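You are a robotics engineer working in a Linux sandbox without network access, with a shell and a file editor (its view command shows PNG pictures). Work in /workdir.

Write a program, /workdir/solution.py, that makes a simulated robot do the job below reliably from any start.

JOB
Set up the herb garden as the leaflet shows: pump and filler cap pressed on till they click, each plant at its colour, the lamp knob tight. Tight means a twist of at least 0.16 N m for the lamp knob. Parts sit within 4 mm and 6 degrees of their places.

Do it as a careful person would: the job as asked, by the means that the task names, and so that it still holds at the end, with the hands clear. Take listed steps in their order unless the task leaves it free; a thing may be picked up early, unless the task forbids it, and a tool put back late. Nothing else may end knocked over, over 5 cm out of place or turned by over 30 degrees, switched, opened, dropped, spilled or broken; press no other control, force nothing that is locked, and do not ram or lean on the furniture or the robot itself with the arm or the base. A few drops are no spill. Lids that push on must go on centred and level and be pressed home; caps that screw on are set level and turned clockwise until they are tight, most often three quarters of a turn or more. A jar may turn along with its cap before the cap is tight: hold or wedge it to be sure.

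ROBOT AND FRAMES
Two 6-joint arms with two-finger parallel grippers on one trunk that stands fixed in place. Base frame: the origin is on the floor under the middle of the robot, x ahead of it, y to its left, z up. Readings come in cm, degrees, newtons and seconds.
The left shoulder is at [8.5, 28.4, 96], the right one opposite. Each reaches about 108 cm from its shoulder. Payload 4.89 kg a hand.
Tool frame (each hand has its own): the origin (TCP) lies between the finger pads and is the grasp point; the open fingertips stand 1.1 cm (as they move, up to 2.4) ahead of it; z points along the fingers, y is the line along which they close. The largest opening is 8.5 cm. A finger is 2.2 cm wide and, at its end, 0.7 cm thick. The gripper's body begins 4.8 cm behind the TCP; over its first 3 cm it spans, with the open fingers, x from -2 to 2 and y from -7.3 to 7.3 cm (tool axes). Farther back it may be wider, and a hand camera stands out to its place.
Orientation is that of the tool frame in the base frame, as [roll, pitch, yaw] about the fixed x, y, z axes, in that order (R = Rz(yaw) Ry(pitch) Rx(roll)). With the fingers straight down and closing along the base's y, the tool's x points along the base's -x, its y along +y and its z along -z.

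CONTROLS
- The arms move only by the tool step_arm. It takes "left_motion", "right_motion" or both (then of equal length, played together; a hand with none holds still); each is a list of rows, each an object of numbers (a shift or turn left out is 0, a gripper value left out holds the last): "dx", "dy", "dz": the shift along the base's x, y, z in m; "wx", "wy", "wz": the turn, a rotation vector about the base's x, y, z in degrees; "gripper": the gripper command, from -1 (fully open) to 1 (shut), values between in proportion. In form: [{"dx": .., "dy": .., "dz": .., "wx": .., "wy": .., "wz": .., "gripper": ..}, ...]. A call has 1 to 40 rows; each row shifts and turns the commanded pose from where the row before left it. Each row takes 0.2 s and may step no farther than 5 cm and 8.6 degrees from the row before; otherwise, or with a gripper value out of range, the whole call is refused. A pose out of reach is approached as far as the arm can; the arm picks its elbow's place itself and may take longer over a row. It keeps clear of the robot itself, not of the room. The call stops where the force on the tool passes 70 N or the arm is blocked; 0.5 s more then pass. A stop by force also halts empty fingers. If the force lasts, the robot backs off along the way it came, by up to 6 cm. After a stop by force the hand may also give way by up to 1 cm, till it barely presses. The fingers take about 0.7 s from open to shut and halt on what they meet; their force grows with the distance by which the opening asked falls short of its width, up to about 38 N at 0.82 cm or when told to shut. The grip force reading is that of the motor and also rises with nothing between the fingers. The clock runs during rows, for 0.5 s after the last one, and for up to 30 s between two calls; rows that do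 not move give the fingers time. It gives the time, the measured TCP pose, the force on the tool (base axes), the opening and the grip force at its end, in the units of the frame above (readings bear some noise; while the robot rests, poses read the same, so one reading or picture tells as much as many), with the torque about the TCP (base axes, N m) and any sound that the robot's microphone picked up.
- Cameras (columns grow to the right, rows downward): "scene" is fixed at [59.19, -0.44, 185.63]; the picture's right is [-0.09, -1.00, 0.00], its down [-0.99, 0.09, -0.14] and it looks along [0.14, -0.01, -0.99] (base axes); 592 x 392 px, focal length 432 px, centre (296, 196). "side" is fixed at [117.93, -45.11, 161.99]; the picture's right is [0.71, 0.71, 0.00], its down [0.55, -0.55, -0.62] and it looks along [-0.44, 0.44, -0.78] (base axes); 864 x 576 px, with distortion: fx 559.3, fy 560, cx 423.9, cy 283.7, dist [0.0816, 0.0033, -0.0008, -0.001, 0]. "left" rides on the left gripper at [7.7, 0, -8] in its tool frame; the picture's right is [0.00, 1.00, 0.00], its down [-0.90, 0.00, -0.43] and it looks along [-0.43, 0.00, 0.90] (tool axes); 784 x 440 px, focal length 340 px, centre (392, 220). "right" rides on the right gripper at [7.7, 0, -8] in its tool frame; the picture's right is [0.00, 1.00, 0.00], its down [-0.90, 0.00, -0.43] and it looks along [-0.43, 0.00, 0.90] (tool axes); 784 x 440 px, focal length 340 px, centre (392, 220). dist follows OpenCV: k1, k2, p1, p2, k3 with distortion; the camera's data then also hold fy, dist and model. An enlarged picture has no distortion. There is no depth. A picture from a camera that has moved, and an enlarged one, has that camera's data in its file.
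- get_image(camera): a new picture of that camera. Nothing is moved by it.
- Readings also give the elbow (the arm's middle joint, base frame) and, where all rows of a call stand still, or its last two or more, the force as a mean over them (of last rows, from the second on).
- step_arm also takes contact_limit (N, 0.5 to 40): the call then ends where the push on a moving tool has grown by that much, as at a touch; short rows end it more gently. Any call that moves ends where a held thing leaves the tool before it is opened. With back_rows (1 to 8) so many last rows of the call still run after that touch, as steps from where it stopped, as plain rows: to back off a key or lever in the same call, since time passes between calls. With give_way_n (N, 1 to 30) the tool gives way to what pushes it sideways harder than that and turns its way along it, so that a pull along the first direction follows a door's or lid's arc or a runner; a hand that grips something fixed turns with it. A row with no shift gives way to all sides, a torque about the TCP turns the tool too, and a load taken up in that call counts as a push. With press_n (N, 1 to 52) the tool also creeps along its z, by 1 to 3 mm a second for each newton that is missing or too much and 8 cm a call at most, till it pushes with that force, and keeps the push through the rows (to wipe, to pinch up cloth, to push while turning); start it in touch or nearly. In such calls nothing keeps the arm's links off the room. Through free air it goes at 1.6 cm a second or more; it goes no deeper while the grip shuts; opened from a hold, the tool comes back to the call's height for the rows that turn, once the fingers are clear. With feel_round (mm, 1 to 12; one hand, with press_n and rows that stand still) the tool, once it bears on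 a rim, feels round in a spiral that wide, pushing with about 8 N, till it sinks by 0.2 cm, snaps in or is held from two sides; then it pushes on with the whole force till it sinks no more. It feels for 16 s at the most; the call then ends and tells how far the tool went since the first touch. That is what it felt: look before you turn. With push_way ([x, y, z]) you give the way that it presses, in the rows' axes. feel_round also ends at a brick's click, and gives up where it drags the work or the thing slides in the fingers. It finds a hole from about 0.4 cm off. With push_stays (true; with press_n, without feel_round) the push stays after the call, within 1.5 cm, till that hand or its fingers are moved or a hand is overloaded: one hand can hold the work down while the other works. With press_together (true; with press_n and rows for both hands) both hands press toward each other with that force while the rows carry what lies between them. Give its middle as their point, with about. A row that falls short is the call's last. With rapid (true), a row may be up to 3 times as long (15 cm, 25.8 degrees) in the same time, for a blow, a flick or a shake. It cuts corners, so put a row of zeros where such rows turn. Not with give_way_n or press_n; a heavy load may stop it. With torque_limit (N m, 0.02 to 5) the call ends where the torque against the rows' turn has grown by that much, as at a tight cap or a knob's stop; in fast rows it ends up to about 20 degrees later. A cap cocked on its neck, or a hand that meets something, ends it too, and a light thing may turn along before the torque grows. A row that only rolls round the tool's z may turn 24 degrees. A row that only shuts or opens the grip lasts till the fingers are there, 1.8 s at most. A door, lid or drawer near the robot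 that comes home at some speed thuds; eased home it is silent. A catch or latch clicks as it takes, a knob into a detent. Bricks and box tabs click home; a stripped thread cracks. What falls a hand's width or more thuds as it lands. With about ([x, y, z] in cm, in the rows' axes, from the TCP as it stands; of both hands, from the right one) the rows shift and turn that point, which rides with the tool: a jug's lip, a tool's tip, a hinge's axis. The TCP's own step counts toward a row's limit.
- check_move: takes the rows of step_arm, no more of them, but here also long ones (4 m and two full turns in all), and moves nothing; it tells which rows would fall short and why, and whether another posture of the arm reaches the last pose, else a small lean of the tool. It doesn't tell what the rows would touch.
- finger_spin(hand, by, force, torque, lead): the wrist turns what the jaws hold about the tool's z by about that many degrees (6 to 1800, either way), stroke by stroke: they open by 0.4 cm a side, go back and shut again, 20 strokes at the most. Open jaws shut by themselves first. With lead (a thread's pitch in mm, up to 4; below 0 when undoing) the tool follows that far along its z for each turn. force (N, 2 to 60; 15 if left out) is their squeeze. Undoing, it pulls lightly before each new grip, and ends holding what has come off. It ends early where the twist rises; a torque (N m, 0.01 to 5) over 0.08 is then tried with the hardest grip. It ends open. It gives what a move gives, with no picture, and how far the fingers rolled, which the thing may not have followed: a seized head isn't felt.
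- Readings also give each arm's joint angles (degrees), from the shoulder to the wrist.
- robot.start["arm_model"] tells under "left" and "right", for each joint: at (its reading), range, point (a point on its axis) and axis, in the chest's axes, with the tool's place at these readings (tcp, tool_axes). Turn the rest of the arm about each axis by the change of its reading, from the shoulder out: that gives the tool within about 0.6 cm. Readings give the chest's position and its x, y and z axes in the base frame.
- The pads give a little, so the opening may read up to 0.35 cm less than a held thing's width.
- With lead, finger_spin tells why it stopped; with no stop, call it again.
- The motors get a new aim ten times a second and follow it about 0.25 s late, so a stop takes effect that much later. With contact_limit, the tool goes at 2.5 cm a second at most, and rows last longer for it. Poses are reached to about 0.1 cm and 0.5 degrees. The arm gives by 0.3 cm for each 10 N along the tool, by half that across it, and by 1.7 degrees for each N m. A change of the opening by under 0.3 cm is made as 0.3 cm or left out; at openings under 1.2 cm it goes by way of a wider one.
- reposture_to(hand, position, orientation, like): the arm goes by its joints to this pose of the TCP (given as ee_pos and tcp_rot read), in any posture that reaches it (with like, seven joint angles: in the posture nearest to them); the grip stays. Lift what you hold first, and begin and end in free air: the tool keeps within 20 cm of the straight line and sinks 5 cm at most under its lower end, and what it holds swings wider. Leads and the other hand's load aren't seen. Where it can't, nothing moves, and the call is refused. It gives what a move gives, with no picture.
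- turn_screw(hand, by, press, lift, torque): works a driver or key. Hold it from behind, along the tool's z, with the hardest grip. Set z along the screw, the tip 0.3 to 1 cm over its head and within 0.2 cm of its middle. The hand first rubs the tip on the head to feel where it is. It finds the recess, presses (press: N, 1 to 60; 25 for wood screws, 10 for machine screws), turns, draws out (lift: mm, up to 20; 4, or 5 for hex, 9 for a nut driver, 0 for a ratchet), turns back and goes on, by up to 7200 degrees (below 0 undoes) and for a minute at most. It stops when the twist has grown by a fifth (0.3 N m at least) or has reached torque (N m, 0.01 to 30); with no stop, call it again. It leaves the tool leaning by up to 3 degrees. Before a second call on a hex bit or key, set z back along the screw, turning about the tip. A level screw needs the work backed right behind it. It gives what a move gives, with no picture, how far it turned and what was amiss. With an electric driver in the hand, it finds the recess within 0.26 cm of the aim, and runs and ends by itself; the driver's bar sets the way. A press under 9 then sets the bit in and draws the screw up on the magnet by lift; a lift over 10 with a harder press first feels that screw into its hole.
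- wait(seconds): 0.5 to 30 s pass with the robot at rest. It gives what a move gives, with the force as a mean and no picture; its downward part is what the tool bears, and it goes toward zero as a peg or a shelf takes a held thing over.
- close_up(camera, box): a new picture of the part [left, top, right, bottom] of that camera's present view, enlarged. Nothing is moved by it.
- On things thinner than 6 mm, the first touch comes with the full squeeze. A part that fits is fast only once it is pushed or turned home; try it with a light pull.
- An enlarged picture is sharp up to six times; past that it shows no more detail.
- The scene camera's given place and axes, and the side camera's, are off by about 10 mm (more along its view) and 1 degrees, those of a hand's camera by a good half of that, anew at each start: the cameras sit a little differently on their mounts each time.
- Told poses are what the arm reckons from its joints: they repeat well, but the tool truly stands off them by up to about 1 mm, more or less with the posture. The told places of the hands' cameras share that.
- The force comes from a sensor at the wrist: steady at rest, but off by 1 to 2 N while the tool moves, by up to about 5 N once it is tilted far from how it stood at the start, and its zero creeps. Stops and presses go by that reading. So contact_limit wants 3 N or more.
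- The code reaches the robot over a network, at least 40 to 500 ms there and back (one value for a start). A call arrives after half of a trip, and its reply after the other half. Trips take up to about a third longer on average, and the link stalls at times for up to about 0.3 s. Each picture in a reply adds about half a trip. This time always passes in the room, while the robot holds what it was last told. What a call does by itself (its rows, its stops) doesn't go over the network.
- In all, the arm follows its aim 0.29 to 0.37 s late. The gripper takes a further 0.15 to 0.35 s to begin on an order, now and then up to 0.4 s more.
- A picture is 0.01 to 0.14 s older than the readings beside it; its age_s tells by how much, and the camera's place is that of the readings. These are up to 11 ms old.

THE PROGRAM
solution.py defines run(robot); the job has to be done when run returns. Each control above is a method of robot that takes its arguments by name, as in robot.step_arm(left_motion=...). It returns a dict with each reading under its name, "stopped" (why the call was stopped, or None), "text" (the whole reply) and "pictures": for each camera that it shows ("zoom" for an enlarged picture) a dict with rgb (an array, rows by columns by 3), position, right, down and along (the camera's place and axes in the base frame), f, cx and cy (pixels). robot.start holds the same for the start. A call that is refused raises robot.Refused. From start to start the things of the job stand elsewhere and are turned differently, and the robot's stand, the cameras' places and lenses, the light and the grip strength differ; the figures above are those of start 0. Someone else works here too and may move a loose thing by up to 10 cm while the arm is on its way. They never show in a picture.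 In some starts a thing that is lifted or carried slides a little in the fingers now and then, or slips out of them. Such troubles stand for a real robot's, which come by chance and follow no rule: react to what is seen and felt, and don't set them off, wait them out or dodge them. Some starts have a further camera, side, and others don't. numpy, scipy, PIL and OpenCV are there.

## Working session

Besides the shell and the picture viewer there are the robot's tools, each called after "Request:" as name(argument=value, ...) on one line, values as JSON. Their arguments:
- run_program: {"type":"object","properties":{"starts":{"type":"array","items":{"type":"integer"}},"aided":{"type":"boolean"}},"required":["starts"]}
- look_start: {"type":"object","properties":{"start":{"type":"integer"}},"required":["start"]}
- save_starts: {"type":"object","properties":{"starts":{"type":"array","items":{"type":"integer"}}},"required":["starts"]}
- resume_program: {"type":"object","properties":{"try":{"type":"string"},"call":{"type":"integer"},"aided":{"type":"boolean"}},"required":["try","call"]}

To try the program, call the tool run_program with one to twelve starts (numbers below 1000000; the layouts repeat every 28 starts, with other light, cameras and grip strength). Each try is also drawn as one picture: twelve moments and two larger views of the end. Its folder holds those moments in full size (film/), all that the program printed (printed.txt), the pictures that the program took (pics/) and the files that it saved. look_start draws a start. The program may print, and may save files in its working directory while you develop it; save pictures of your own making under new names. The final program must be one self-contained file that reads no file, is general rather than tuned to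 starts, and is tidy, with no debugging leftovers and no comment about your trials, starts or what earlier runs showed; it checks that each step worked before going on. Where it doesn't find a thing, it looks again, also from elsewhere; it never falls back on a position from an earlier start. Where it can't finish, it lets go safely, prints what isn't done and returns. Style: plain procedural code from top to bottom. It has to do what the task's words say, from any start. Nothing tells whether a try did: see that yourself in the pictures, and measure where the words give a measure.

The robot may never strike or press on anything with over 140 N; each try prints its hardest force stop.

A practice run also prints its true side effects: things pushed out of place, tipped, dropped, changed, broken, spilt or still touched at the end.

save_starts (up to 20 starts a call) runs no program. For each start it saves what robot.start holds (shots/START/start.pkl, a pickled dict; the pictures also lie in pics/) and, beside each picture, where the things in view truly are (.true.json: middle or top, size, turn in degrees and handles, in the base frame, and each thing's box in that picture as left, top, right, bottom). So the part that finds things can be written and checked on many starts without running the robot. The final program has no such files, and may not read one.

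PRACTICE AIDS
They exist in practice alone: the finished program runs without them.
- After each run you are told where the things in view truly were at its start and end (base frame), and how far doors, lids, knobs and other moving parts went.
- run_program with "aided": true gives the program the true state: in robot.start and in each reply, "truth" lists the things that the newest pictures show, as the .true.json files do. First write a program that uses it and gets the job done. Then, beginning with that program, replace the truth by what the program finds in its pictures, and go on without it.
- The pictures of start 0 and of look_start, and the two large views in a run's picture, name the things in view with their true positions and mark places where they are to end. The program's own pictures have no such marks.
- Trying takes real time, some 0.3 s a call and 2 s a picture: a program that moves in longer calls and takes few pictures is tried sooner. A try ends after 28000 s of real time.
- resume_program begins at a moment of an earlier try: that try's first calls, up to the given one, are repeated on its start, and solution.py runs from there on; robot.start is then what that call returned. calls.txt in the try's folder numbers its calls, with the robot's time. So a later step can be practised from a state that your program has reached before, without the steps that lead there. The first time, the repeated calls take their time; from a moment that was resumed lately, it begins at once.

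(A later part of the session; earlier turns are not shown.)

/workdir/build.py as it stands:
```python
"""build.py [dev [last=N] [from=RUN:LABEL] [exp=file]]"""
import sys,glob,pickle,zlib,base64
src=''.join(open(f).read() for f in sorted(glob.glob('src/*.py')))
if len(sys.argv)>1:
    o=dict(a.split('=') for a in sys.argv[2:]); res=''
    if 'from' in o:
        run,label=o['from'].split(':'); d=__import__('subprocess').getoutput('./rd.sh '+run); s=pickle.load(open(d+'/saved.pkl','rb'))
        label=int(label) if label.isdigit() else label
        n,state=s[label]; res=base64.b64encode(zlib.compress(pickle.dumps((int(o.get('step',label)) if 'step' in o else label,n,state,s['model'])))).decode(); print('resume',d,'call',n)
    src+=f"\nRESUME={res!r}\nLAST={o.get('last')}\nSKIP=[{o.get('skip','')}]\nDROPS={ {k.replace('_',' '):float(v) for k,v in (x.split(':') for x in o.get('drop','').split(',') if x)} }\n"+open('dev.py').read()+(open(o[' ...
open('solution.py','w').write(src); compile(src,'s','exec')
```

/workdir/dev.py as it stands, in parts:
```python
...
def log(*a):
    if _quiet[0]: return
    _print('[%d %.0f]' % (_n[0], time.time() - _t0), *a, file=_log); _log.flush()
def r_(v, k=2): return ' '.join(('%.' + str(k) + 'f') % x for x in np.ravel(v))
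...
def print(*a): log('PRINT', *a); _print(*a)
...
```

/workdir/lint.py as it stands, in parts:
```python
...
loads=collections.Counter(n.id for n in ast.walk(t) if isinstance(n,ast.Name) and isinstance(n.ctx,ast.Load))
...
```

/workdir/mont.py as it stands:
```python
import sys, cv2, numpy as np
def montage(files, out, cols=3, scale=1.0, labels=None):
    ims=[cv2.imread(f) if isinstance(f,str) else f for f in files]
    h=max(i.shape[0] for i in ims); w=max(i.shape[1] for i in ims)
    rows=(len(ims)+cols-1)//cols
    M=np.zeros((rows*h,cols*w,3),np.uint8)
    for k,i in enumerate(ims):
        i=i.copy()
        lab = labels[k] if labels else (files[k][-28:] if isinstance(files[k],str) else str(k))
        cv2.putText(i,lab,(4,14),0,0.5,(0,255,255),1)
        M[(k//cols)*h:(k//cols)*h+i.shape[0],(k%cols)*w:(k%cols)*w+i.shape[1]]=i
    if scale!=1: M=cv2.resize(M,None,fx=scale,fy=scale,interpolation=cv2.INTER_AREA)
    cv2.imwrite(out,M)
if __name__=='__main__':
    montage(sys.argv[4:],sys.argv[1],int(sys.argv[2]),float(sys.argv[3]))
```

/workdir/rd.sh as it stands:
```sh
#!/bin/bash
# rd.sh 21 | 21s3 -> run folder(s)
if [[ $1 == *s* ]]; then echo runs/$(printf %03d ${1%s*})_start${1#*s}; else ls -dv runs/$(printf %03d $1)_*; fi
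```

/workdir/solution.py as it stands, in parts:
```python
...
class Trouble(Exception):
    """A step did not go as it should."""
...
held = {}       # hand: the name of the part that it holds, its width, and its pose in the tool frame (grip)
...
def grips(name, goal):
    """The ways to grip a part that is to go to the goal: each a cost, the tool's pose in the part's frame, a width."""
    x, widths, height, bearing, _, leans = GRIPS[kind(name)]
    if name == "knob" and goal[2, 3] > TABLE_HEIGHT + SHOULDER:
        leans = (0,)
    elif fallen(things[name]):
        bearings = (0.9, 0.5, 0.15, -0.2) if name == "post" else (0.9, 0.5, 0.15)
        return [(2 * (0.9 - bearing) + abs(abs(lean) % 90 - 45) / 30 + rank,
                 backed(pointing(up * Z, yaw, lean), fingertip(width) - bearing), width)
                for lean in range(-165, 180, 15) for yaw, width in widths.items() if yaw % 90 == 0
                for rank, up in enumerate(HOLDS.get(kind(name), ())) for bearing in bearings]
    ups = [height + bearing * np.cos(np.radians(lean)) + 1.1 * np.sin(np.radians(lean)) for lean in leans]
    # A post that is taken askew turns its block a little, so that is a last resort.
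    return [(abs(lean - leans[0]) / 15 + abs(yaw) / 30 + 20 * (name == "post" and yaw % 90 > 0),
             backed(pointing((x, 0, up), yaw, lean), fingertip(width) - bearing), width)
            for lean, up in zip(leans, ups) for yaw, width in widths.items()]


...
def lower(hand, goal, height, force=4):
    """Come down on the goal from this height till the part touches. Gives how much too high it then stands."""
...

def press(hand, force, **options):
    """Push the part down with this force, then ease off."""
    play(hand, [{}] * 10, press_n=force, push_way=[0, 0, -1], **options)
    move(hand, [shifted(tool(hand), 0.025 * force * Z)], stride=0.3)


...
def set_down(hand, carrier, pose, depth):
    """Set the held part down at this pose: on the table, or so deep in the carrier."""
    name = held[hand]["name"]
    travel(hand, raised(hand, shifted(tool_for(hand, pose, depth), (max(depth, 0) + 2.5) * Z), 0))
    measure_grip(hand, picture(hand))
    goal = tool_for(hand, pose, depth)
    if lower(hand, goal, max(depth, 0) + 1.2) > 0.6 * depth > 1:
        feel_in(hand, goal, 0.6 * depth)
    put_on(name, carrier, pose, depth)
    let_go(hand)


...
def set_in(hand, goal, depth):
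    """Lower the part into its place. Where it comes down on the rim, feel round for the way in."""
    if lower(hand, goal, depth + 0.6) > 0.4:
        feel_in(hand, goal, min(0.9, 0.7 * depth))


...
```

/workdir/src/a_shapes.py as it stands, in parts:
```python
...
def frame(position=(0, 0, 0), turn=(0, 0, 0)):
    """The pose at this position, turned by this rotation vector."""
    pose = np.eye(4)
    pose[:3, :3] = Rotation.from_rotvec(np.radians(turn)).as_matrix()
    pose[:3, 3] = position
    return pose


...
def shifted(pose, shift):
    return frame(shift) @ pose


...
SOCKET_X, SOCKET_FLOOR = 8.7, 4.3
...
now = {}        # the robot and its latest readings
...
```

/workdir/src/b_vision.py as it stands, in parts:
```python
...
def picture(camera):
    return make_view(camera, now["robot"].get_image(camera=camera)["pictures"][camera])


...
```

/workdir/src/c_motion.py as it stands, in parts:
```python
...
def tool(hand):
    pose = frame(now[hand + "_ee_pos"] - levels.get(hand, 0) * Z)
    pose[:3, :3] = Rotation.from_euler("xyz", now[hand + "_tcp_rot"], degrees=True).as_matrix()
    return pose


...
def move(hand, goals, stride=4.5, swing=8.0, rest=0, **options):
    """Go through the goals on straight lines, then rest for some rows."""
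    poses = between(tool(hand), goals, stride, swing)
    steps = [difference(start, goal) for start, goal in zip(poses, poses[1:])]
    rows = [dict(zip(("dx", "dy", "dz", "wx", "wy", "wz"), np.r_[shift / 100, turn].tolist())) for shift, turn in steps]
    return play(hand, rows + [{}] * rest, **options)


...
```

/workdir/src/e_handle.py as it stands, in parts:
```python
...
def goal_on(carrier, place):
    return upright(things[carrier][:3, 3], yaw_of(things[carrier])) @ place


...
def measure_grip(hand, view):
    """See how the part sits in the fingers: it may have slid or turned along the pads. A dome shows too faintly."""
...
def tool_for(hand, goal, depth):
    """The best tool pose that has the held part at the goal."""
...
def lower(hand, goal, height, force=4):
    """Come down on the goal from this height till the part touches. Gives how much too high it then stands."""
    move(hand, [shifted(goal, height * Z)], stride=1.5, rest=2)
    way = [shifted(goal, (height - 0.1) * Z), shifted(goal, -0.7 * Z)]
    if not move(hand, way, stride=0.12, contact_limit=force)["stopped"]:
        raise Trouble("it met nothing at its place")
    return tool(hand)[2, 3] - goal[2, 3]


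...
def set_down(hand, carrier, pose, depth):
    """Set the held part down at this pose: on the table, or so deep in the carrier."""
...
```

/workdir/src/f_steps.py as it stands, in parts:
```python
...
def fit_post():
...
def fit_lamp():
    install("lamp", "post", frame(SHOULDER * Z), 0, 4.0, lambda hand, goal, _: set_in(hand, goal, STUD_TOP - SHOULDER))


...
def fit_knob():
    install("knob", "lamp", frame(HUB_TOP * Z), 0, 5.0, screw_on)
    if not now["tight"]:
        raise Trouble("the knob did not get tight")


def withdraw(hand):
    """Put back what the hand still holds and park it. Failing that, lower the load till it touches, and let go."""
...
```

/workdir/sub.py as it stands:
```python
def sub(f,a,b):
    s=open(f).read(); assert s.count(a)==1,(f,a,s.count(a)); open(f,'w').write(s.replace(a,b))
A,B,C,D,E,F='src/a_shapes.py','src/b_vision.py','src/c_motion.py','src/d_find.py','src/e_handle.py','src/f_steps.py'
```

View /workdir/v/a.png

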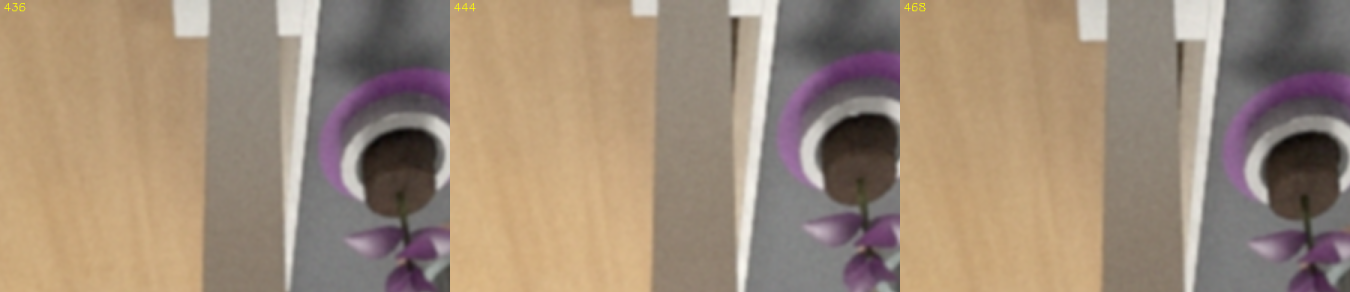

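```bash
cd /workdir && for n in 032_start4 034_start32 034_start40 033_start30 034_start30 042_start36 032_start9; do echo $n; sed -n '/HOLD post/,/INSTALLED post/p' runs/$n/log.txt | grep "lower\|went since\|PRINT\|contact_limit" | sed 's/ w .*the right tool/ tool/; s/ w .*//' | cut -c1-150 | head -7; done; cat x_post.py | head -30; sed -n '/^def play/,/^def wrist_joints/p' solution.py | head -90
```

```text
032_start4
[319 581]   . 40 r 80.53 -0.56 97.92 y-0.7 l25.1 F 0.5 1.0 0.6 M -0.11 0.02 -0.02
[319 581]   lower: high by 3.99
[320 592]   . 10 r 80.41 -0.34 93.80 y-0.4 l26.4 F 0.4 0.5 1.1 M -0.08 0.06 -0.02 tool went since the first touch: [-0.1, 0.24, -4.1] / stopped in row
034_start32
[314 757]   . 40 r 80.01 0.85 95.42 y0.1 l24.8 F 0.8 0.2 0.1 M 0.11 -0.10 0.02
[314 757]   lower: high by 1.27
[315 785]   . 10 r 80.27 1.13 95.40 y-1.0 l24.4 F -2.3 -1.8 6.7 M -0.23 0.29 0.04 tool went since the first touch: [0.29, 0.3, -0.05]
[316 787] PRINT post: it did not go in
[321 799]   . 40 r 104.27 -34.97 91.57 y-15.2 l25.1 F 0.2 0.4 0.7 M -0.01 0.00 0.00
[321 799]   lower: high by 1.32
[330 809]   . 19 r 104.19 -34.82 90.08 y-15.3 l25.3 F -0.1 0.1 -0.1 M 0.01 -0.07 0.02
034_start40
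[322 771]   . 40 r 80.31 0.67 97.75 y-0.6 l25.2 F 1.5 1.9 -0.8 M -0.09 -0.07 -0.14
[322 771]   lower: high by 3.87
[323 803]   . 10 r 80.34 1.10 93.84 y-0.7 l25.1 F 1.1 -2.8 6.5 M -0.67 0.10 -0.16 tool went since the first touch: [0.05, 0.45, -0.01]
033_start30
[329 588]   . 40 r 79.67 1.44 97.85 y-0.1 l29.3 F -1.9 -2.2 -1.3 M 0.18 -0.34 0.11
[329 588]   lower: high by 3.68
[330 614]   . 10 r 79.79 1.29 93.91 y0.0 l29.1 F -4.2 -0.8 7.8 M 0.14 -0.15 0.05 tool went since the first touch: [0.17, -0.13, -0.11]
034_start30
[315 775]   . 40 r 78.70 3.50 97.93 y0.6 l30.1 F -2.2 -2.1 -0.3 M 0.23 -0.26 0.10
[315 775]   lower: high by 3.80
[316 809]   . 10 r 78.65 3.32 93.91 y0.6 l30.3 F -2.7 -0.7 6.5 M 0.26 -0.29 0.08 tool went since the first touch: [-0.03, -0.17, -0.1]
042_start36
[315 251]   . 40 r 81.02 -0.64 97.92 y90.2 l40.3 F -1.3 -2.1 0.1 M 0.31 -0.18 -0.08
[315 251]   lower: high by 3.99
[316 259]   . 10 r 81.30 -0.83 93.83 y90.3 l40.2 F -1.7 -1.6 1.0 M 0.28 -0.20 -0.12 tool went since the first touch: [0.26, -0.17, -4.08] / stopped in
032_start9
[356 715]   . 40 r 84.95 10.48 97.61 y7.0 l50.3 F 1.0 0.1 0.8 M -0.23 0.29 0.00
[356 715]   lower: high by 3.87
[357 721]   . 10 r 84.88 10.37 93.59 y7.0 l51.4 F 1.7 0.1 1.8 M -0.24 0.19 0.00 tool went since the first touch: [-0.03, -0.09, -3.98] / stopped in ro

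def experiment():
    st, model = pickle.loads(zlib.decompress(base64.b64decode('eJzNmA9QE1cawIMQ/loRRaxHr+CfA2qVAxGtFmdXUZc/giSIgGBxkyxsICQh2QjoITgVkbtcFVmsOKcVwarjndreWO9avQTQ06rcOR7WHtBKxeswBgGLvanW4r3sn2yyIQFaOnNv5iVfvu977/3et+97b18q3OqKAgVUKSPD9O4ELlfmaUmz7EagygJSH6DUFapLw3OkKg0WXqhTEHJUo0FLSf3kHA0mVSm1hEYnJchaUi+kPEm9h1JGu9SSiYJKMtZFQlaRYjIs0SXRLdFtN4l76IUyolSNmRtNyn2DrN5D2131LjFkcnJywgtQqI9EAUFKqmMr3vr1bzOevhiAIoeI4sFjMkjAlBOe4rf3+YnhvbTeIGL8WLuxZudHu1wPW36z5QVVGL8KMcy325ZBiAQYeh8Jqi3AiGANKi0gcXfcyzw73Md2blNtZ4T7jzif8At7jxzN6IOmvhPx+3MffmHhmzWzeZohQQzPoPWGSMaPtd8J/PLa7MyVdrw/aj7eagWqHGU6QQD2zfcXvif0fQStmOPzQNnWYWC7yb+0WrDobDr8Jq2HFjF+rP36+e+2dG5bNTGwQolCNQrn+0ujcot+GID+PmvB6YS6egvn4uMn3vvbrCz4Kq2HGhg/1t7iKc7/lQ428kd2YcYfF6ebAi1UO8V0C3pxc0HPANQ+fDywlzhvwbz/51Oty7xT4bu0HprE+LH21X8qOJD8C2hiMD0UGJqrwAinpGwLfh+3QzOmlR/ZBPN7ZqVsfD8UGf3Erp2N35gDWqBUSX4U5vLpkw43v57mEFNz/9Z6qXSVcWIwZZiT5Tn9Z9zDDtWDkrlhbJiuUtTx6jRTZjCjp/Mo23e19bzmL4arGEoxj1LwoUKE3D7q8JlTlPVjpPRkdtpIp6hZDALCQ92Z1Ow/w58LKB9Vcrp3i9d3IUZHCNRXRer4UBc5Rc1kEHJ4qOrAAOytp45RL/ttmvO118yJRY1yirqJQdjAQ70iK05fHCayoKbwUGt3mYLypkww6mKnqOkMgpyHmnvMMGXrsBh+10FGramb39sTPNMOxXYnHSdqtFPUjQxCHg+1DC6+OLBQBJc7WABvt21eLAy3R/1JUV3iFDXNQVRdeg/ubAVpVe4gqgs+Eyv2CUInBtUDoMoVo2wAmHhP9sX/mKDlQzOI6ZvuWUhMv4yffjhQBC+i9QaU8WPt97zyKmpS7ZeqzY5aPz5S5/lf8rsdb6zYaIJWXv9jU8axbu4I2t78r86HYjiG1htUjB9r/7Tl1UezHwQ4jOm4SL01Ki1WiGpKRwlrNvNg43kL4OOXhqJu9DhOq66hm8867wXYhfUnwjqPLHsIrObBHt8DyUsCRJbzir9ddW3xGfriFceJNS5YHy2GyYLVCl3eGI8sEY92y90ck+dkx+8AZeXRNSUpoRMTWivascV2KY/2lCb1QNew402rY81nVeVCxzvBuGjdZapCbJSwsgdBCQ90btKFe+d9ubCm8UBj/OJ0pY9DHIaV+qoY40sLDeo8oixABQ805HJfSMF07u2KD3pr//DT30wZbW8dG6hO76UFV3uZNkelNF/0cVd8LZ4E6gZQs0CVgCoHVQ1qMag7rN8cKq3PZr3160+t9VF4yPodrsH65DkJejyLr9Xp3bQ6ZQH9T4NaB+5MiQJ8LaiuoCaBugGBp9LYeBYnSjhRzolqTizmxB0I7EettHq8khP1nFjLiYc4sYETTwKOs4kCwIpjChlg1Qs18jycoKmVaCFGAniVlgBfeRq583vf9eRvUuLCH1rue2mf+OUX5d43CLL7qyOPB/Oenf11hvHnrtdMf50fXWgij80f07PXC4vlMgInEdZb764CM5IrSXy+M/bjDq7WbYkmmTwwC2b00FHe1bovrsT4RO34ak3vBGO7YiGw57cte7PD/ltF6rR6YR4qV9J/VAm1UkyJjRB710qK/uVdadVI544haO/Owr8a6r6BDpg6VctrHrMXdix3pGsw29hv3vN/9Fb3Q+fWeXR5t/dDC5s0JVMz+6nGeKvjdq4PKg0fzx6EOq/Ha6q7H0GhQRKR76CJSUH3QpVOSVD8eLd9J+50JxE6QaHv3CXtkHrG+idlzV9DFyN8X0rY97lB2PnD3e83t0O6Wzfvbu//3LCt9ekdouqCwREU219zw7JzJ/95BUp4saxj8uIOQ5hy5bw+nyPQ0oMF65acuQOVPvyg7+S024Z9SdcuNzZ2sLAKbCumYGHd9O5aKapANWQt2NRiPQVq7/jGztMQuRsMBgYfppT+c088qfuAVur0QgKVKDD6aeVqVEoQcMrtWZNwW+rtJNim7SW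F69aNXyYaaWU3rWyIH77cHpFCe+p0VAJST84sTUIJcjMZhhjnfIWc8d/2FQLPzKUKwi4hBN5YZbbEIXD685ugtAFNmbrxrvcK0Ap8AhED2Y0q8zBzV1RvGMy0ZQSM0qYbGW22gNNaxmEFSsuuawSWVVj1kFLBaIumWmlHHg3rZrW0gAFKtUquJFhK+GV2jDUjIgRXvvoXkQlsgDFS8zSbxmeed5WJ2ppJIPW+bQXCXMqPNscpmFjGRVOpicCxs8wZfYg2xxdTgUXglY9NYBwxz5yMMWOvamE6j4kwP5EiMEk3tESuZedoF13EMGhFabjisnx/ozAVgQb2Hfjk4NUe20nYt7Yxj9IaYs2Gkc0DNbjmXPAVKz9YknT78anntDnq1PyItEUoAiUsuW96JXYhArHkGMgjhVyGUbOspgumdyWkapIXnWZmUb/+zLy8t2N6L0KlUuSgJZglQmw8LKNbRqbnaNFa/Bge2sxSslouvpjO6szL9wcbN71susLMmzECR4Sb0c5YJdqGFEbIyBCZnzpItPJsszdoZf4t6sPyA+h+/o+zLD+IQ7SkmHHkFPOl9w/EGJNJre7xmSP/QIfSGHvN/P0aAq/GKYE2r/OgM9AID1K5AZKp26p1Ip1QiDF6PRNkG3OKkM5LY9S/aT942SVq1wMzDONmaBdYbplS66Ol9dP+G98HgNV+YndLSMXh8SWY89YQazaMaLZouW6Sygxx5Tf202bmxwhbA5YfSc+QTa78KHb5priZF62/VVhCfanwYfnRXFQsSQVZ0sd6aMguqWzBnZDpdLvJ8P8B0ZgGYw==')))
    for k, v in st.items(): globals()[k].update(v)
    now['robot'].start.setdefault('arm_model', model); now.update(clicks=0, hand='right'); _n[0] = 313
    install("post", "tank", frame((SOCKET_X, 0, SOCKET_FLOOR)), 4, 7.5, set_in)
    fit_lamp(); fit_knob(); withdraw('right')
def play(hand, rows, **options):
    """Play the rows, and give the last reply."""
    for first in range(0, len(rows), 40):
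        reply = command("step_arm", **{hand + "_motion": rows[first:first + 40]}, **options)
        shut = hand in held and now[hand + "_width"] < held[hand]["width"] - 0.45
        if shut or "left the tool" in str(reply["stopped"]):
            raise Lost("it slipped out of the fingers")
        if reply["stopped"]:
            break
    return reply


def move(hand, goals, stride=4.5, swing=8.0, rest=0, **options):
    """Go through the goals on straight lines, then rest for some rows."""
    poses = between(tool(hand), goals, stride, swing)
    steps = [difference(start, goal) for start, goal in zip(poses, poses[1:])]
    rows = [dict(zip(("dx", "dy", "dz", "wx", "wy", "wz"), np.r_[shift / 100, turn].tolist())) for shift, turn in steps]
    return play(hand, rows + [{}] * rest, **options)


def set_opening(hand, opening):
    command("step_arm", **{hand + "_motion": [{"gripper": float(np.clip(1 - 2 * opening / WIDE_OPEN, -1, 1))}]})


def arm_base(hand):
    return np.add(now["chest position"], now["robot"].start["arm_model"][hand]["point"][0])


def wrist_joints(hand, pose):
```

```bash
cd /workdir && cat > e8.py <<'E'

def experiment():
    def scan(hand, goal, depth):
        def tap(dx, dy):
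            g = shifted(goal, (dx, dy, 0))
            move(hand, [shifted(tool(hand), (g[2, 3] + depth + 0.5 - tool(hand)[2, 3]) * Z), shifted(g, (depth + 0.5) * Z)], stride=1.0, rest=2)
            r = move(hand, [shifted(g, (depth + 0.4) * Z), shifted(g, (depth - 1.2) * Z)], stride=0.12, contact_limit=4)
            log('TAP %.2f %.2f' % (dx, dy), 'high %.2f' % (tool(hand)[2, 3] - g[2, 3]), 'stop' if r['stopped'] else 'free', r_(now[hand + '_wrist_force'], 1))
        for d in np.arange(-0.5, 0.51, 0.1): tap(0, d)
        for d in np.arange(-0.5, 0.51, 0.1): tap(d, 0)
        measure_grip(hand, picture(hand))
        _set_in(hand, goal, depth)
    global set_in
    _set_in = set_in; set_in = scan
    fit_post()
E
python3 build.py dev from=48s82:8 exp=e8.py
```

```text
resume runs/048_start82 call 296
```

Request:
resume_program(try="048_start82", call=296, aided=true)

```text
start 82: the program ran to its end; ended at 853 s after 63 calls; force stops 0; side effects: none; picture: runs/049_start82/film.png
truly, at the start (base frame, cm): garden tank middle [90.7, 5.1, 78.1], turned -83.0 degrees; planting deck middle [71.9, 1.0, 75.1], turned -90.0 degrees; grow basket middle [65.3, 37.0, 76.9], turned -86.0 degrees; purple basil seedling middle [92.7, 40.8, 78.8], turned -88.0 degrees; grow basket middle [65.7, 30.8, 76.9], turned -86.0 degrees; purple basil seedling middle [87.0, 28.1, 78.8], turned -38.0 degrees; grow basket middle [66.1, 24.6, 76.9], turned -86.0 degrees; rosemary seedling middle [93.2, 28.4, 79.9], turned 12.0 degrees; grow basket middle [71.5, 37.4, 76.9], turned -86.0 degrees; rosemary seedling middle [86.8, 34.3, 79.9], turned 62.0 degrees; grow basket middle [71.9, 31.2, 76.9], turned -86.0 degrees; seed plug middle [86.5, 40.5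, 77.2], turned 112.0 degrees; grow basket middle [72.3, 25.0, 76.9], turned -86.0 degrees; seed plug middle [93.0, 34.6, 77.2], turned 162.0 degrees; clear dome middle [101.2, -16.3, 75.8], turned -76.0 degrees; clear dome middle [95.9, -25.3, 75.8], turned -116.0 degrees
truly, at the end (base frame, cm): garden tank middle [75.1, -1.7, 78.1], turned -90.0 degrees; planting deck middle [73.4, -1.7, 82.5], turned -90.0 degrees; grow basket middle [69.9, 4.0, 80.5], turned -90.0 degrees; purple basil seedling middle [77.0, 4.0, 82.8], turned -2.0 degrees; grow basket middle [69.9, -7.5, 80.5], turned -48.0 degrees; purple basil seedling middle [70.0, -7.5, 82.8], turned -47.0 degrees; grow basket middle [73.4, -13.3, 80.5], turned -135.0 degrees; rosemary seedling middle [76.9, -7.5, 83.9], turned 10.0 degrees; grow basket middle [73.4, 9.7, 80.5], turned 0.0 degrees; rosemary seedling middle [69.9, 4.0, 83.9], turned 60.0 degrees; grow basket middle [77.1, 4.0, 80.5], turned -44.0 degrees; seed plug middle [73.5, -13.3, 81.2], turned 110.0 degrees; grow basket middle [77.0, -7.6, 80.5], turned -31.0 degrees; seed plug middle [73.5, 9.7, 81.2], turned 160.0 degrees; clear dome middle [73.4, 9.6, 83.8], turned -136.0 degrees; clear dome middle [73.4, -13.2, 83.8], turned -117.0 degrees
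```

```bash
cd /workdir && python3 build.py; d=$(ls -d runs/049*); grep "TAP\|lower\|PRINT\| grip " $d/log.txt | cut -c1-100
```

```text
[309 218]   grip 6.00 0.01 14.47 part (82.04 -1.68 85.80 y0.2 t0.8)
[311 220] TAP 0.00 -0.50 high 4.00 stop 1.0 0.9 -0.5
[313 222] TAP 0.00 -0.40 high 3.98 stop 0.6 0.6 -1.1
[315 223] TAP 0.00 -0.30 high 3.98 stop 0.6 0.3 -1.2
[317 226] TAP 0.00 -0.20 high 3.82 stop 1.5 1.6 -2.1
[319 228] TAP 0.00 -0.10 high 2.82 free 0.2 2.9 -1.7
[321 231] TAP 0.00 -0.00 high 2.90 free 2.3 1.8 -1.9
[323 234] TAP 0.00 0.10 high 2.87 free 1.6 1.1 -1.7
[325 236] TAP 0.00 0.20 high 2.82 free 0.4 0.8 -1.5
[327 238] TAP 0.00 0.30 high 4.00 stop 0.0 0.3 -0.7
[329 240] TAP 0.00 0.40 high 4.00 stop 0.0 0.4 -0.4
[331 241] TAP 0.00 0.50 high 4.01 stop -0.2 1.5 -1.0
[333 243] TAP -0.50 0.00 high 4.01 stop 0.8 1.4 -0.3
[335 245] TAP -0.40 0.00 high 4.00 stop -0.5 1.0 -0.1
[337 246] TAP -0.30 0.00 high 4.02 stop 0.9 0.3 -0.9
[339 248] TAP -0.20 0.00 high 3.82 stop 0.7 0.9 -1.3
[341 250] TAP -0.10 0.00 high 3.82 stop 1.2 0.3 -0.3
[343 253] TAP -0.00 0.00 high 2.89 free 0.5 -0.1 -1.8
[345 255] TAP 0.10 0.00 high 3.76 stop 0.2 1.0 -1.3
[347 258] TAP 0.20 0.00 high 2.93 free -0.1 1.8 -0.7
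[349 260] TAP 0.30 0.00 high 3.95 stop -0.2 1.0 -0.5
[351 261] TAP 0.40 0.00 high 4.02 stop -0.4 0.5 0.1
[353 263] TAP 0.50 0.00 high 4.01 stop 0.1 0.1 -0.7
[354 265]   grip 6.05 -0.02 14.46 part (82.56 -1.82 82.32 y-0.6 t0.8)
[356 273]   lower: high by -0.10
```

```bash
cd /workdir && python3 - <<'E'
from sub import *
sub(E,'''    ups = [height + bearing * np.cos(np.radians(lean)) + 1.1 * np.sin(np.radians(lean)) for lean in leans]
''','''    # Leaned far, the hand takes the post lower down, or its foot would lie outside the camera's picture.
    ups = [min(height + bearing * np.cos(lean) + 1.1 * np.sin(lean), 8.2 / max(np.sin(lean), 0.1))
           for lean in np.radians(leans)]
''')
sub(E,'''def press(hand, force, **options):''','''def lower_in(hand, goal, height):
    """Lower the part into a hole. The post's foot would stick if it were dragged over a rim, so it taps round."""
    if held[hand]["name"] != "post" or height < 3:
        return lower(hand, goal, height)
    for ahead, aside in sorted(itertools.product(range(-3, 4), range(-1, 2)), key=np.linalg.norm):
        high = lower(hand, shifted(goal, 0.35 * (ahead * np.cross(goal[:3, 1], Z) + aside * goal[:3, 1])), height, 8)
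        if high < height - 1.5:
            return high
        move(hand, [shifted(tool(hand), 0.8 * Z)])
    raise Trouble("it did not go in")


def press(hand, force, **options):''')
sub(E,'''    if lower(hand, goal, max(depth, 0) + 1.2) > 0.6 * depth > 1:''','''    if lower_in(hand, goal, max(depth, 0) + 1.2) > 0.6 * depth > 1:''')
sub(F,'''    if lower(hand, goal, depth + 0.6) > 0.4:''','''    if lower_in(hand, goal, depth + 0.6) > 0.4:''')
E
python3 build.py && python3 lint.py; cat > t35.py <<'E'
import sys,glob,pickle,types
from multiprocessing import Pool
import numpy as np
def load(f):
    g={}; exec(open(f).read(),g); return g
G=[load('final_v5.py'),load('solution.py')]
st=pickle.load(open('shots/0/start.pkl','rb'))
def one(job):
    f,seed=job
    s=pickle.load(open(f,'rb')); o=[]
    for g in G:
        state=pickle.loads(s[8][1])
        for k,v in state.items(): g[k].clear(); g[k].update(v)
        g['now'].clear(); g['now'].update(st,robot=types.SimpleNamespace(start=dict(st,arm_model=s['model'])))
        if int(f.split('/')[1][:3])<42: g['table'].pop('right',None)
        T=g['things']; r=np.random.RandomState(seed)
        if seed:
            T['block']=g['upright'](T['block'][:3,3]+np.r_[r.uniform(-5,4,2),0],r.uniform(0,180))
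            T['post']=T['block']@g['frame']((0,0,.4))
        elif 9 in s and 0: pass
        goal=g['goal_on']('tank',g['frame']((8.7,0,4.3)))
        for spin in (0,90):
            T['post']=T['block']@g['upright']((0,0,.4),spin)
            c=g['choose_grip']('right','post',goal,4)
            o.append(None if not c else (round(180-g['tilt_of'](c[0])),round(c[0][2,3]-74,1),c[1]))
    return f,seed,o
fs=[f for f in sorted(glob.glob('runs/*/saved.pkl')) if int(f.split('/')[1][:3])>=32 and 8 in pickle.load(open(f,'rb'))]
jobs=[(f,k*100+i if k else 0) for i,f in enumerate(fs) for k in range(4)]
with Pool(6) as p: R=p.map(one,jobs)
for tag,sel in (('as found',[r for r in R if not r[1]]),('random',[r for r in R if r[1]])):
    pairs=[(o[k],o[k+2],f) for f,_,o in sel for k in (0,1)]
    print(tag,len(pairs),'old none',sum(a is None for a,b,f in pairs),'new none',sum(b is None for a,b,f in pairs),'lost',sum(a is not None and b is None for a,b,f in pairs),'gained',sum(a is None and b is not None for a,b,f in pairs))
    for a,b,f in pairs:
        if a!=b and (tag=='as found' or b is None): print('  ',f.split('/')[1],a,b)
E
time python3 t35.py
```

```text
unused top ['run']
disc unused set() undefined {'y', 'x'} shadows set()
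slab unused set() undefined {'y', 'x', 'corner'} shadows set()
as found 64 old none 0 new none 0 lost 0 gained 0
   032_start3 (35, np.float64(16.0), 2.0) (35, np.float64(15.8), 2.0)
   032_start3 (35, np.float64(16.0), 1.4) (35, np.float64(15.8), 1.4)
   032_start9 (50, np.float64(15.8), 2.0) (45, np.float64(12.9), 2.0)
   032_start9 (45, np.float64(15.9), 2.0) (45, np.float64(12.9), 2.0)
   033_start33 (40, np.float64(16.0), 2.0) (40, np.float64(14.2), 2.0)
   034_start31 (35, np.float64(16.0), 2.0) (35, np.float64(15.8), 2.0)
   034_start31 (35, np.float64(16.0), 1.4) (35, np.float64(15.8), 1.4)
   034_start37 (50, np.float64(15.8), 2.0) (45, np.float64(12.9), 2.0)
   034_start37 (45, np.float64(15.9), 2.0) (45, np.float64(12.9), 2.0)
   037_start24 (35, np.float64(16.0), 2.0) (35, np.float64(15.8), 2.0)
   037_start24 (35, np.float64(16.0), 1.4) (35, np.float64(15.8), 1.4)
   043_start104 (40, np.float64(16.0), 1.4) (40, np.float64(14.2), 1.4)
   043_start104 (40, np.float64(16.0), 2.0) (40, np.float64(14.2), 2.0)
   048_start132 (40, np.float64(16.0), 1.4) (40, np.float64(14.2), 1.4)
   048_start132 (40, np.float64(16.0), 2.0) (40, np.float64(14.2), 2.0)
random 192 old none 0 new none 0 lost 0 gained 0
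real	0m44.805s
user	1m26.146s
sys	0m0.320s
```

```bash
cd /workdir && cat > e9.py <<'E'

def experiment():
    def trial(hand, goal, depth):
        across = goal[:3, 1]; ahead = np.cross(across, Z)
        for a, b in [(0, 0), (0.5, 0), (-0.55, 0.2), (0.2, -0.4), (-0.2, 0.2), (0.9, 0.3), (0, 0)]:
            n = _n[0]
            try: high = lower_in(hand, shifted(goal, a * ahead + b * across), depth + 0.6)
            except Trouble: high = 9
            log('TRIAL', a, b, 'high %.2f' % high, 'calls', _n[0] - n, 'at', r_([(tool(hand) - goal)[:3, 3] @ v for v in (ahead, across)]), r_(now[hand + '_wrist_force'], 1))
            move(hand, [shifted(tool(hand), (goal[2, 3] + depth + 1.5 - tool(hand)[2, 3]) * Z)], stride=1.0, rest=2)
        _set_in(hand, goal, depth)
    global set_in
    _set_in = set_in; set_in = trial
    fit_post(); set_in = _set_in; fit_lamp(); fit_knob(); withdraw('right')
E
python3 build.py dev from=48s132:8 exp=e9.py
```

```text
resume runs/048_start132 call 422
```

Request:
resume_program(try="048_start132", call=422, aided=true)

```text
start 132: the program ran to its end; ended at 1852 s after 173 calls; force stops 0; side effects: none; picture: runs/050_start132/film.png
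truly, at the start (base frame, cm): garden tank middle [88.5, 4.5, 78.1], turned -92.0 degrees; planting deck middle [70.2, 4.8, 75.1], turned -94.0 degrees; grow basket middle [67.8, 43.7, 76.9], turned -75.0 degrees; purple basil seedling middle [98.3, 42.0, 78.8], turned -112.0 degrees; grow basket middle [69.4, 37.7, 76.9], turned -75.0 degrees; purple basil seedling middle [87.9, 32.8, 78.8], turned -62.0 degrees; grow basket middle [71.0, 31.7, 76.9], turned -75.0 degrees; rosemary seedling middle [93.7, 30.5, 79.9], turned -12.0 degrees; grow basket middle [73.8, 45.3, 76.9], turned -75.0 degrees; rosemary seedling middle [90.2, 38.6, 79.9], turned 38.0 degrees; grow basket middle [75.4, 39.3, 76.9], turned -75.0 degrees; seed plug middle [92.5, 44.3, 77.2], turned 88.0 degrees; grow basket middle [77.0, 33.3, 76.9], turned -75.0 degrees; seed plug middle [96.0, 36.3, 77.2], turned 138.0 degrees; clear dome middle [87.5, -15.7, 75.8], turned -67.0 degrees; clear dome middle [96.5, -19.7, 75.8], turned -73.0 degrees
truly, at the end (base frame, cm): garden tank middle [75.1, -1.0, 78.1], turned -90.0 degrees; planting deck middle [73.3, -1.1, 82.5], turned -90.0 degrees; grow basket middle [69.7, 4.7, 80.5], turned -70.0 degrees; purple basil seedling middle [77.1, 4.8, 82.8], turned 176.0 degrees; grow basket middle [69.7, -6.9, 80.5], turned -45.0 degrees; purple basil seedling middle [69.6, -6.9, 82.8], turned -48.0 degrees; grow basket middle [73.2, -12.6, 80.5], turned -135.0 degrees; rosemary seedling middle [76.8, -7.0, 83.9], turned -20.0 degrees; grow basket middle [73.4, 10.3, 80.5], turned -165.0 degrees; rosemary seedling middle [69.6, 4.7, 83.9], turned 48.0 degrees; grow basket middle [77.0, 4.8, 80.5], turned -45.0 degrees; seed plug middle [73.3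, -12.7, 81.2], turned 107.0 degrees; grow basket middle [76.8, -7.0, 80.5], turned -31.0 degrees; seed plug middle [73.4, 10.3, 81.2], turned 56.0 degrees; clear dome middle [73.1, -12.7, 83.8], turned -68.0 degrees; clear dome middle [73.4, 10.3, 83.8], turned -74.0 degrees
```

```bash
cd /workdir && python3 build.py; d=$(ls -d runs/050*); grep "TRIAL\|PRINT\| grip \|HOLD\|INSTALLED" $d/log.txt | cut -c1-120; grep -m3 -A2 "HOLD post" $d/log.txt | cut -c1-100;  grep "lower: " $d/log.txt | awk '{printf "%s ", $NF}'
```

```text
[433 435]   HOLD post 102.35 -32.10 88.18 y-52 l40 slack 2.0 w 1.41
[436 442]   grip 8.33 -0.12 10.99 part (82.13 -1.41 85.79 y179.9 t0.1)
[439 453] TRIAL 0 0 high 9.00 calls 3 at 0.07 0.04 -0.3 3.1 11.7
[446 465] TRIAL 0.5 0 high -0.17 calls 6 at 0.17 -0.04 -0.9 0.3 0.9
[470 492] TRIAL -0.55 0.2 high 1.46 calls 23 at -0.11 -0.10 -1.4 1.6 -0.3
[491 516] TRIAL 0.2 -0.4 high 0.66 calls 20 at -0.01 -0.04 -0.5 1.7 -0.7
[500 534] TRIAL -0.2 0.2 high 0.83 calls 8 at -0.07 -0.14 -1.3 2.2 -1.3
[537 579] TRIAL 0.9 0.3 high 0.03 calls 36 at 0.21 -0.08 -0.8 0.6 0.7
[541 592] TRIAL 0 0 high 0.05 calls 3 at 0.08 -0.04 -0.9 0.9 0.5
[548 606] INSTALLED post 0.03 0.11 0.00 1.00
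[556 613]   HOLD lamp 73.26 -31.98 76.66 y15 l0 slack 7.8 w 2.58
[559 618]   grip -3.19 -0.08 2.66 part (82.16 -1.16 99.68 y-0.4 t0.0)
[564 625] INSTALLED lamp -0.23 0.06 0.00 1.00
[570 629]   HOLD knob 86.84 -36.08 76.79 y0 l0 slack 4.2 w 2.77
[573 632]   grip -0.07 -0.08 2.72 part (80.05 -1.70 102.51 y-0.3 t0.2)
[594 770] INSTALLED knob 0.05 -0.22 -0.00 1.00
[433 435]   HOLD post 102.35 -32.10 88.18 y-52 l40 slack 2.0 w 1.41
[434 436]   . 6 r 102.37 -32.10 92.40 y-51.7 l39.8 F -0.2 -1.4 -1.7 M 0.13 -0.12 0.06 w 1.41  
[435 438]   . 23 r 81.99 -2.02 99.50 y89.9 l39.7 F -1.3 0.1 -0.7 M -0.03 -0.17 -0.10 w 1.41  
3.92 -0.17 3.96 3.94 3.96 3.96 3.94 3.96 4.17 1.46 4.18 4.18 4.17 4.13 4.17 4.17 0.66 4.18 4.15 0.83 4.17 4.17 4.16 4.17 4.17 4.15 4.18 4.17 4.18 4.18 4.18 0.03 0.05 0.06 0.02 0.70 
```

```bash
cd /workdir && d=$(ls -d runs/050*); sed -n '/HOLD post/,/TRIAL -0.55/p' $d/log.txt | grep -v "fit post" | cut -c1-210 | head -42; sed -n '/HOLD post/,$p' $d/log.txt | grep -m4 "fit post"; sed -n '/TRIAL 0.9/,/INSTALLED post/p' $d/log.txt | cut -c1-210 | head -20; python3 show.py 50 436 crop=292,0,492,130 k=4 cols=1 scale=1
```

```text
[433 435]   HOLD post 102.35 -32.10 88.18 y-52 l40 slack 2.0 w 1.41
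[434 436]   . 6 r 102.37 -32.10 92.40 y-51.7 l39.8 F -0.2 -1.4 -1.7 M 0.13 -0.12 0.06 w 1.41  
[435 438]   . 23 r 81.99 -2.02 99.50 y89.9 l39.7 F -1.3 0.1 -0.7 M -0.03 -0.17 -0.10 w 1.41  
[436 442]   grip 8.33 -0.12 10.99 part (82.13 -1.41 85.79 y179.9 t0.1)
[437 443]   . 4 r 81.94 -1.82 96.61 y89.9 l39.7 F -1.0 0.1 -0.6 M -0.05 -0.11 -0.07 w 1.41  
[438 451]   . 40 r 81.98 -1.79 92.09 y90.0 l40.2 F -1.4 2.4 4.8 M -0.01 -0.09 -0.07 w 1.41 {'contact_limit': 8} 
[439 453]   . 5 r 81.89 -1.75 91.86 y89.9 l40.2 F -0.3 3.1 11.7 M -0.03 -0.15 -0.06 w 1.41 {'contact_limit': 8} 
[439 453] TRIAL 0 0 high 9.00 calls 3 at 0.07 0.04 -0.3 3.1 11.7
[440 455]   . 8 r 81.92 -1.80 96.85 y89.9 l40.0 F -1.0 0.3 -1.2 M -0.01 -0.12 -0.08 w 1.41  
[441 456]   . 3 r 81.93 -1.37 96.62 y89.9 l39.6 F -1.3 -0.3 -0.6 M 0.01 -0.18 -0.10 w 1.41  
[442 458]   . 40 r 81.95 -1.39 95.93 y89.9 l40.1 F -0.8 0.6 0.6 M 0.05 -0.18 -0.08 w 1.41 {'contact_limit': 8} stopped in row 12 (right hand): the force on the tool changed by as much as was asked; the commande
[442 458]   lower: high by 3.92
[443 459]   . 1 r 81.92 -1.34 96.68 y89.9 l40.0 F -1.4 0.2 -1.3 M 0.01 -0.17 -0.13 w 1.41  
[444 459]   . 3 r 81.95 -1.68 96.62 y89.9 l40.0 F -1.2 0.0 -1.0 M 0.00 -0.13 -0.10 w 1.41  
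[445 463]   . 40 r 81.97 -1.65 91.84 y89.9 l39.6 F -1.1 -0.1 0.0 M -0.05 -0.12 -0.06 w 1.41 {'contact_limit': 8} 
[446 465]   . 5 r 81.97 -1.66 91.84 y89.9 l39.7 F -0.9 0.3 0.9 M 0.02 -0.17 -0.08 w 1.41 {'contact_limit': 8} stopped in row 5 (right hand): the force on the tool changed by as much as was asked; the commanded 
[446 465]   lower: high by -0.17
[446 465] TRIAL 0.5 0 high -0.17 calls 6 at 0.17 -0.04 -0.9 0.3 0.9
[447 466]   . 8 r 81.93 -1.70 97.52 y89.9 l39.6 F -1.4 0.1 -1.2 M 0.02 -0.17 -0.12 w 1.41  
[448 467]   . 3 r 81.67 -2.34 96.66 y89.9 l40.0 F -1.4 0.3 -1.1 M -0.04 -0.16 -0.11 w 1.41  
[449 469]   . 40 r 81.76 -2.40 95.97 y89.9 l39.7 F -0.8 0.5 0.7 M 0.02 -0.14 -0.06 w 1.41 {'contact_limit': 8} stopped in row 12 (right hand): the force on the tool changed by as much as was asked; the commande
[449 469]   lower: high by 3.96
[450 469]   . 1 r 81.75 -2.39 96.74 y89.9 l39.6 F -1.0 0.6 -1.2 M -0.05 -0.12 -0.08 w 1.41  
[451 470]   . 3 r 81.75 -2.68 96.61 y89.9 l40.0 F -1.1 0.3 -1.1 M -0.01 -0.13 -0.08 w 1.41  
[452 471]   . 40 r 81.74 -2.76 95.95 y89.9 l39.6 F -1.2 0.1 1.0 M -0.03 -0.15 -0.09 w 1.41 {'contact_limit': 8} stopped in row 11 (right hand): the force on the tool changed by as much as was asked; the command
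[452 471]   lower: high by 3.94
[453 472]   . 1 r 81.72 -2.73 96.73 y89.9 l39.6 F -1.1 0.3 -1.5 M 0.01 -0.13 -0.08 w 1.41  
[454 473]   . 3 r 82.11 -2.40 96.58 y90.4 l40.0 F -1.3 0.3 -1.0 M -0.04 -0.16 -0.11 w 1.41  
[455 474]   . 40 r 82.12 -2.37 95.97 y89.9 l39.6 F -1.1 0.6 0.7 M 0.00 -0.18 -0.09 w 1.41 {'contact_limit': 8} stopped in row 12 (right hand): the force on the tool changed by as much as was asked; the commande
[455 474]   lower: high by 3.96
[456 475]   . 1 r 82.09 -2.39 96.71 y89.9 l39.6 F -1.1 0.2 -1.2 M -0.02 -0.14 -0.09 w 1.41  
[457 476]   . 3 r 81.38 -2.35 96.62 y89.9 l39.6 F -1.0 0.6 -1.1 M -0.04 -0.13 -0.08 w 1.41  
[458 477]   . 40 r 81.31 -2.38 95.97 y90.0 l40.3 F -0.8 0.5 0.7 M 0.01 -0.17 -0.08 w 1.41 {'contact_limit': 8} stopped in row 11 (right hand): the force on the tool changed by as much as was asked; the commande
[458 477]   lower: high by 3.96
[459 478]   . 1 r 81.30 -2.38 96.73 y89.9 l40.3 F -1.0 0.2 -1.5 M 0.02 -0.13 -0.09 w 1.41  
[460 479]   . 3 r 81.77 -2.03 96.59 y89.9 l39.5 F -1.3 0.2 -1.1 M -0.02 -0.15 -0.11 w 1.41  
[461 480]   . 40 r 81.79 -2.02 95.95 y89.9 l39.9 F -1.1 0.3 0.2 M 0.07 -0.21 -0.10 w 1.41 {'contact_limit': 8} stopped in row 11 (right hand): the force on the tool changed by as much as was asked; the commande
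[461 480]   lower: high by 3.94
[462 481]   . 1 r 81.79 -2.03 96.73 y89.9 l39.8 F -1.3 0.1 -1.5 M 0.02 -0.14 -0.11 w 1.41  
[463 481]   . 3 r 82.06 -2.72 96.59 y90.0 l39.8 F -1.1 0.5 -0.8 M -0.07 -0.14 -0.07 w 1.41  
[464 483]   . 40 r 82.04 -2.72 95.97 y89.9 l39.9 F -0.8 0.7 1.0 M -0.07 -0.14 -0.07 w 1.41 {'contact_limit': 8} stopped in row 11 (right hand): the force on the tool changed by as much as was asked; the command
[464 483]   lower: high by 3.96
[436 439]     fit post  (82.13 -1.41 85.79 y179.9 t0.1) q0.95 d 0.12 -0.17 0.00
[436 439]     fit post  (82.12 -1.42 85.79 y179.9 t0.4) q0.94 d -0.01 -0.01 0.00
[436 439]     fit post  (82.12 -1.35 85.70 y179.9 t0.1) q0.93 d 0.11 -0.11 -0.09
[436 440]     fit post  (82.12 -1.36 85.71 y179.9 t0.1) q0.93 d 0.11 -1.44 -0.13
[537 579] TRIAL 0.9 0.3 high 0.03 calls 36 at 0.21 -0.08 -0.8 0.6 0.7
[538 581]   . 8 r 81.98 -1.63 97.44 y90.0 l40.1 F -1.2 0.5 -1.2 M -0.06 -0.15 -0.10 w 1.41  
[539 581]   . 3 r 81.90 -1.84 96.65 y89.6 l39.7 F -1.1 0.6 -1.0 M -0.07 -0.14 -0.08 w 1.41  
[540 590]   . 40 r 81.98 -1.74 92.06 y90.0 l39.8 F -1.4 1.2 2.0 M 0.09 -0.13 -0.11 w 1.41 {'contact_limit': 8} 
[541 592]   . 6 r 81.97 -1.75 92.06 y90.0 l39.9 F -0.9 0.9 0.5 M 0.04 -0.16 -0.09 w 1.41 {'contact_limit': 8} stopped in row 6 (right hand): the force on the tool changed by as much as was asked; the commanded 
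[541 592]   lower: high by 0.05
[541 592] TRIAL 0 0 high 0.05 calls 3 at 0.08 -0.04 -0.9 0.9 0.5
[542 594]   . 8 r 81.98 -1.79 97.47 y90.0 l39.5 F -1.1 0.8 -1.4 M -0.06 -0.15 -0.09 w 1.41  
[543 594]   . 3 r 81.91 -1.86 96.63 y89.9 l40.0 F -0.8 0.7 -0.8 M -0.10 -0.11 -0.06 w 1.41  
[544 601]   . 40 r 81.95 -1.77 92.07 y89.9 l40.0 F -0.6 1.3 2.2 M 0.09 -0.21 -0.09 w 1.41 {'contact_limit': 8} 
[545 603]   . 6 r 81.96 -1.76 92.07 y90.0 l40.0 F 0.1 1.3 0.8 M 0.15 -0.23 -0.06 w 1.41 {'contact_limit': 8} stopped in row 6 (right hand): the force on the tool changed by as much as was asked; the commanded p
[545 603]   lower: high by 0.06
[546 604]   . 1 r 81.96 -1.76 92.07 y89.9 l40.0 F -1.2 0.2 -0.1 M -0.02 -0.15 -0.09 w 3.8  
[547 605]   . 8 r 81.88 -6.91 98.15 y89.9 l40.0 F -1.5 0.4 -0.1 M -0.06 -0.17 -0.13 w 3.8  
[548 606]     fit deck  (73.32 -1.04 81.40 y-0.3 t0.0) q0.97 d -0.03 0.14 0.00
[548 606]     fit post  (82.08 -1.08 78.30 y-0.3 t0.0) q0.83 d 0.06 0.01 0.00
[548 606] INSTALLED post 0.03 0.11 0.00 1.00
```

```bash
cd /workdir && python3 - <<'E'
from sub import *
sub(E,'''    if not move(hand, way, stride=0.12, contact_limit=force)["stopped"]:''','''    if not move(hand, way, stride=max(0.12, height / 32), contact_limit=force)["stopped"]:''')
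E
cat > e9.py <<'E'

def experiment():
    def trial(hand, goal, depth):
        across = goal[:3, 1]; ahead = np.cross(across, Z)
        for a, b in [(0, 0), (-0.55, 0.2), (0.2, -0.4), (-0.2, 0.2), (0.2, 0.2), (0.7, 0.3), (0, 0)]:
            n = _n[0]
            try: _set_in(hand, shifted(goal, a * ahead + b * across), depth); e = 'ok'
            except Trouble as t: e = str(t)
            log('TRIAL', a, b, e, 'high %.2f' % (tool(hand) - goal)[2, 3], 'calls', _n[0] - n, 'at', r_([(tool(hand) - goal)[:3, 3] @ v for v in (ahead, across)]), r_(now[hand + '_wrist_force'], 1))
            move(hand, [shifted(tool(hand), (goal[2, 3] + depth + 3 - tool(hand)[2, 3]) * Z)], stride=1.0, rest=2)
            measure_grip(hand, picture(hand)); goal = tool_for(hand, goal_on('tank', frame((SOCKET_X, 0, SOCKET_FLOOR))), depth)
        origin = held[hand]['origin']
        set_down(hand, origin[0], shifted(origin[1], (0.4, 0.2, 0)), origin[2]); log('TRIAL put back')
        raise StopIteration
    global set_in
    _set_in = set_in; set_in = trial
    try: fit_post()
    except StopIteration: pass
    set_in = _set_in; fit_post(); withdraw('right')
E
python3 build.py dev from=48s132:8 exp=e9.py
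```

```text
resume runs/048_start132 call 422
```

Request:
resume_program(try="048_start132", call=422, aided=true)

```text
start 132: the program ran to its end; ended at 1842 s after 250 calls; force stops 0; side effects: none; picture: runs/051_start132/film.png
truly, at the start (base frame, cm): garden tank middle [88.5, 4.5, 78.1], turned -92.0 degrees; planting deck middle [70.2, 4.8, 75.1], turned -94.0 degrees; grow basket middle [67.8, 43.7, 76.9], turned -75.0 degrees; purple basil seedling middle [98.3, 42.0, 78.8], turned -112.0 degrees; grow basket middle [69.4, 37.7, 76.9], turned -75.0 degrees; purple basil seedling middle [87.9, 32.8, 78.8], turned -62.0 degrees; grow basket middle [71.0, 31.7, 76.9], turned -75.0 degrees; rosemary seedling middle [93.7, 30.5, 79.9], turned -12.0 degrees; grow basket middle [73.8, 45.3, 76.9], turned -75.0 degrees; rosemary seedling middle [90.2, 38.6, 79.9], turned 38.0 degrees; grow basket middle [75.4, 39.3, 76.9], turned -75.0 degrees; seed plug middle [92.5, 44.3, 77.2], turned 88.0 degrees; grow basket middle [77.0, 33.3, 76.9], turned -75.0 degrees; seed plug middle [96.0, 36.3, 77.2], turned 138.0 degrees; clear dome middle [87.5, -15.7, 75.8], turned -67.0 degrees; clear dome middle [96.5, -19.7, 75.8], turned -73.0 degrees
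truly, at the end (base frame, cm): garden tank middle [75.1, -1.0, 78.1], turned -90.0 degrees; planting deck middle [73.4, -1.0, 82.5], turned -90.0 degrees; grow basket middle [69.7, 4.7, 80.5], turned -69.0 degrees; purple basil seedling middle [77.1, 4.9, 82.8], turned 178.0 degrees; grow basket middle [69.9, -6.9, 80.5], turned -45.0 degrees; purple basil seedling middle [69.8, -6.9, 82.8], turned -47.0 degrees; grow basket middle [73.4, -12.6, 80.5], turned -134.0 degrees; rosemary seedling middle [77.0, -6.9, 83.9], turned -19.0 degrees; grow basket middle [73.4, 10.4, 80.5], turned -165.0 degrees; rosemary seedling middle [69.6, 4.7, 83.9], turned 49.0 degrees; grow basket middle [77.0, 4.8, 80.5], turned -44.0 degrees; seed plug middle [73.5, -12.6, 81.2], turned 108.0 degrees; grow basket middle [77.0, -6.8, 80.5], turned -30.0 degrees; seed plug middle [73.4, 10.4, 81.2], turned 56.0 degrees; clear dome middle [73.5, -12.6, 83.8], turned -67.0 degrees; clear dome middle [73.4, 10.4, 83.8], turned -73.0 degrees
```

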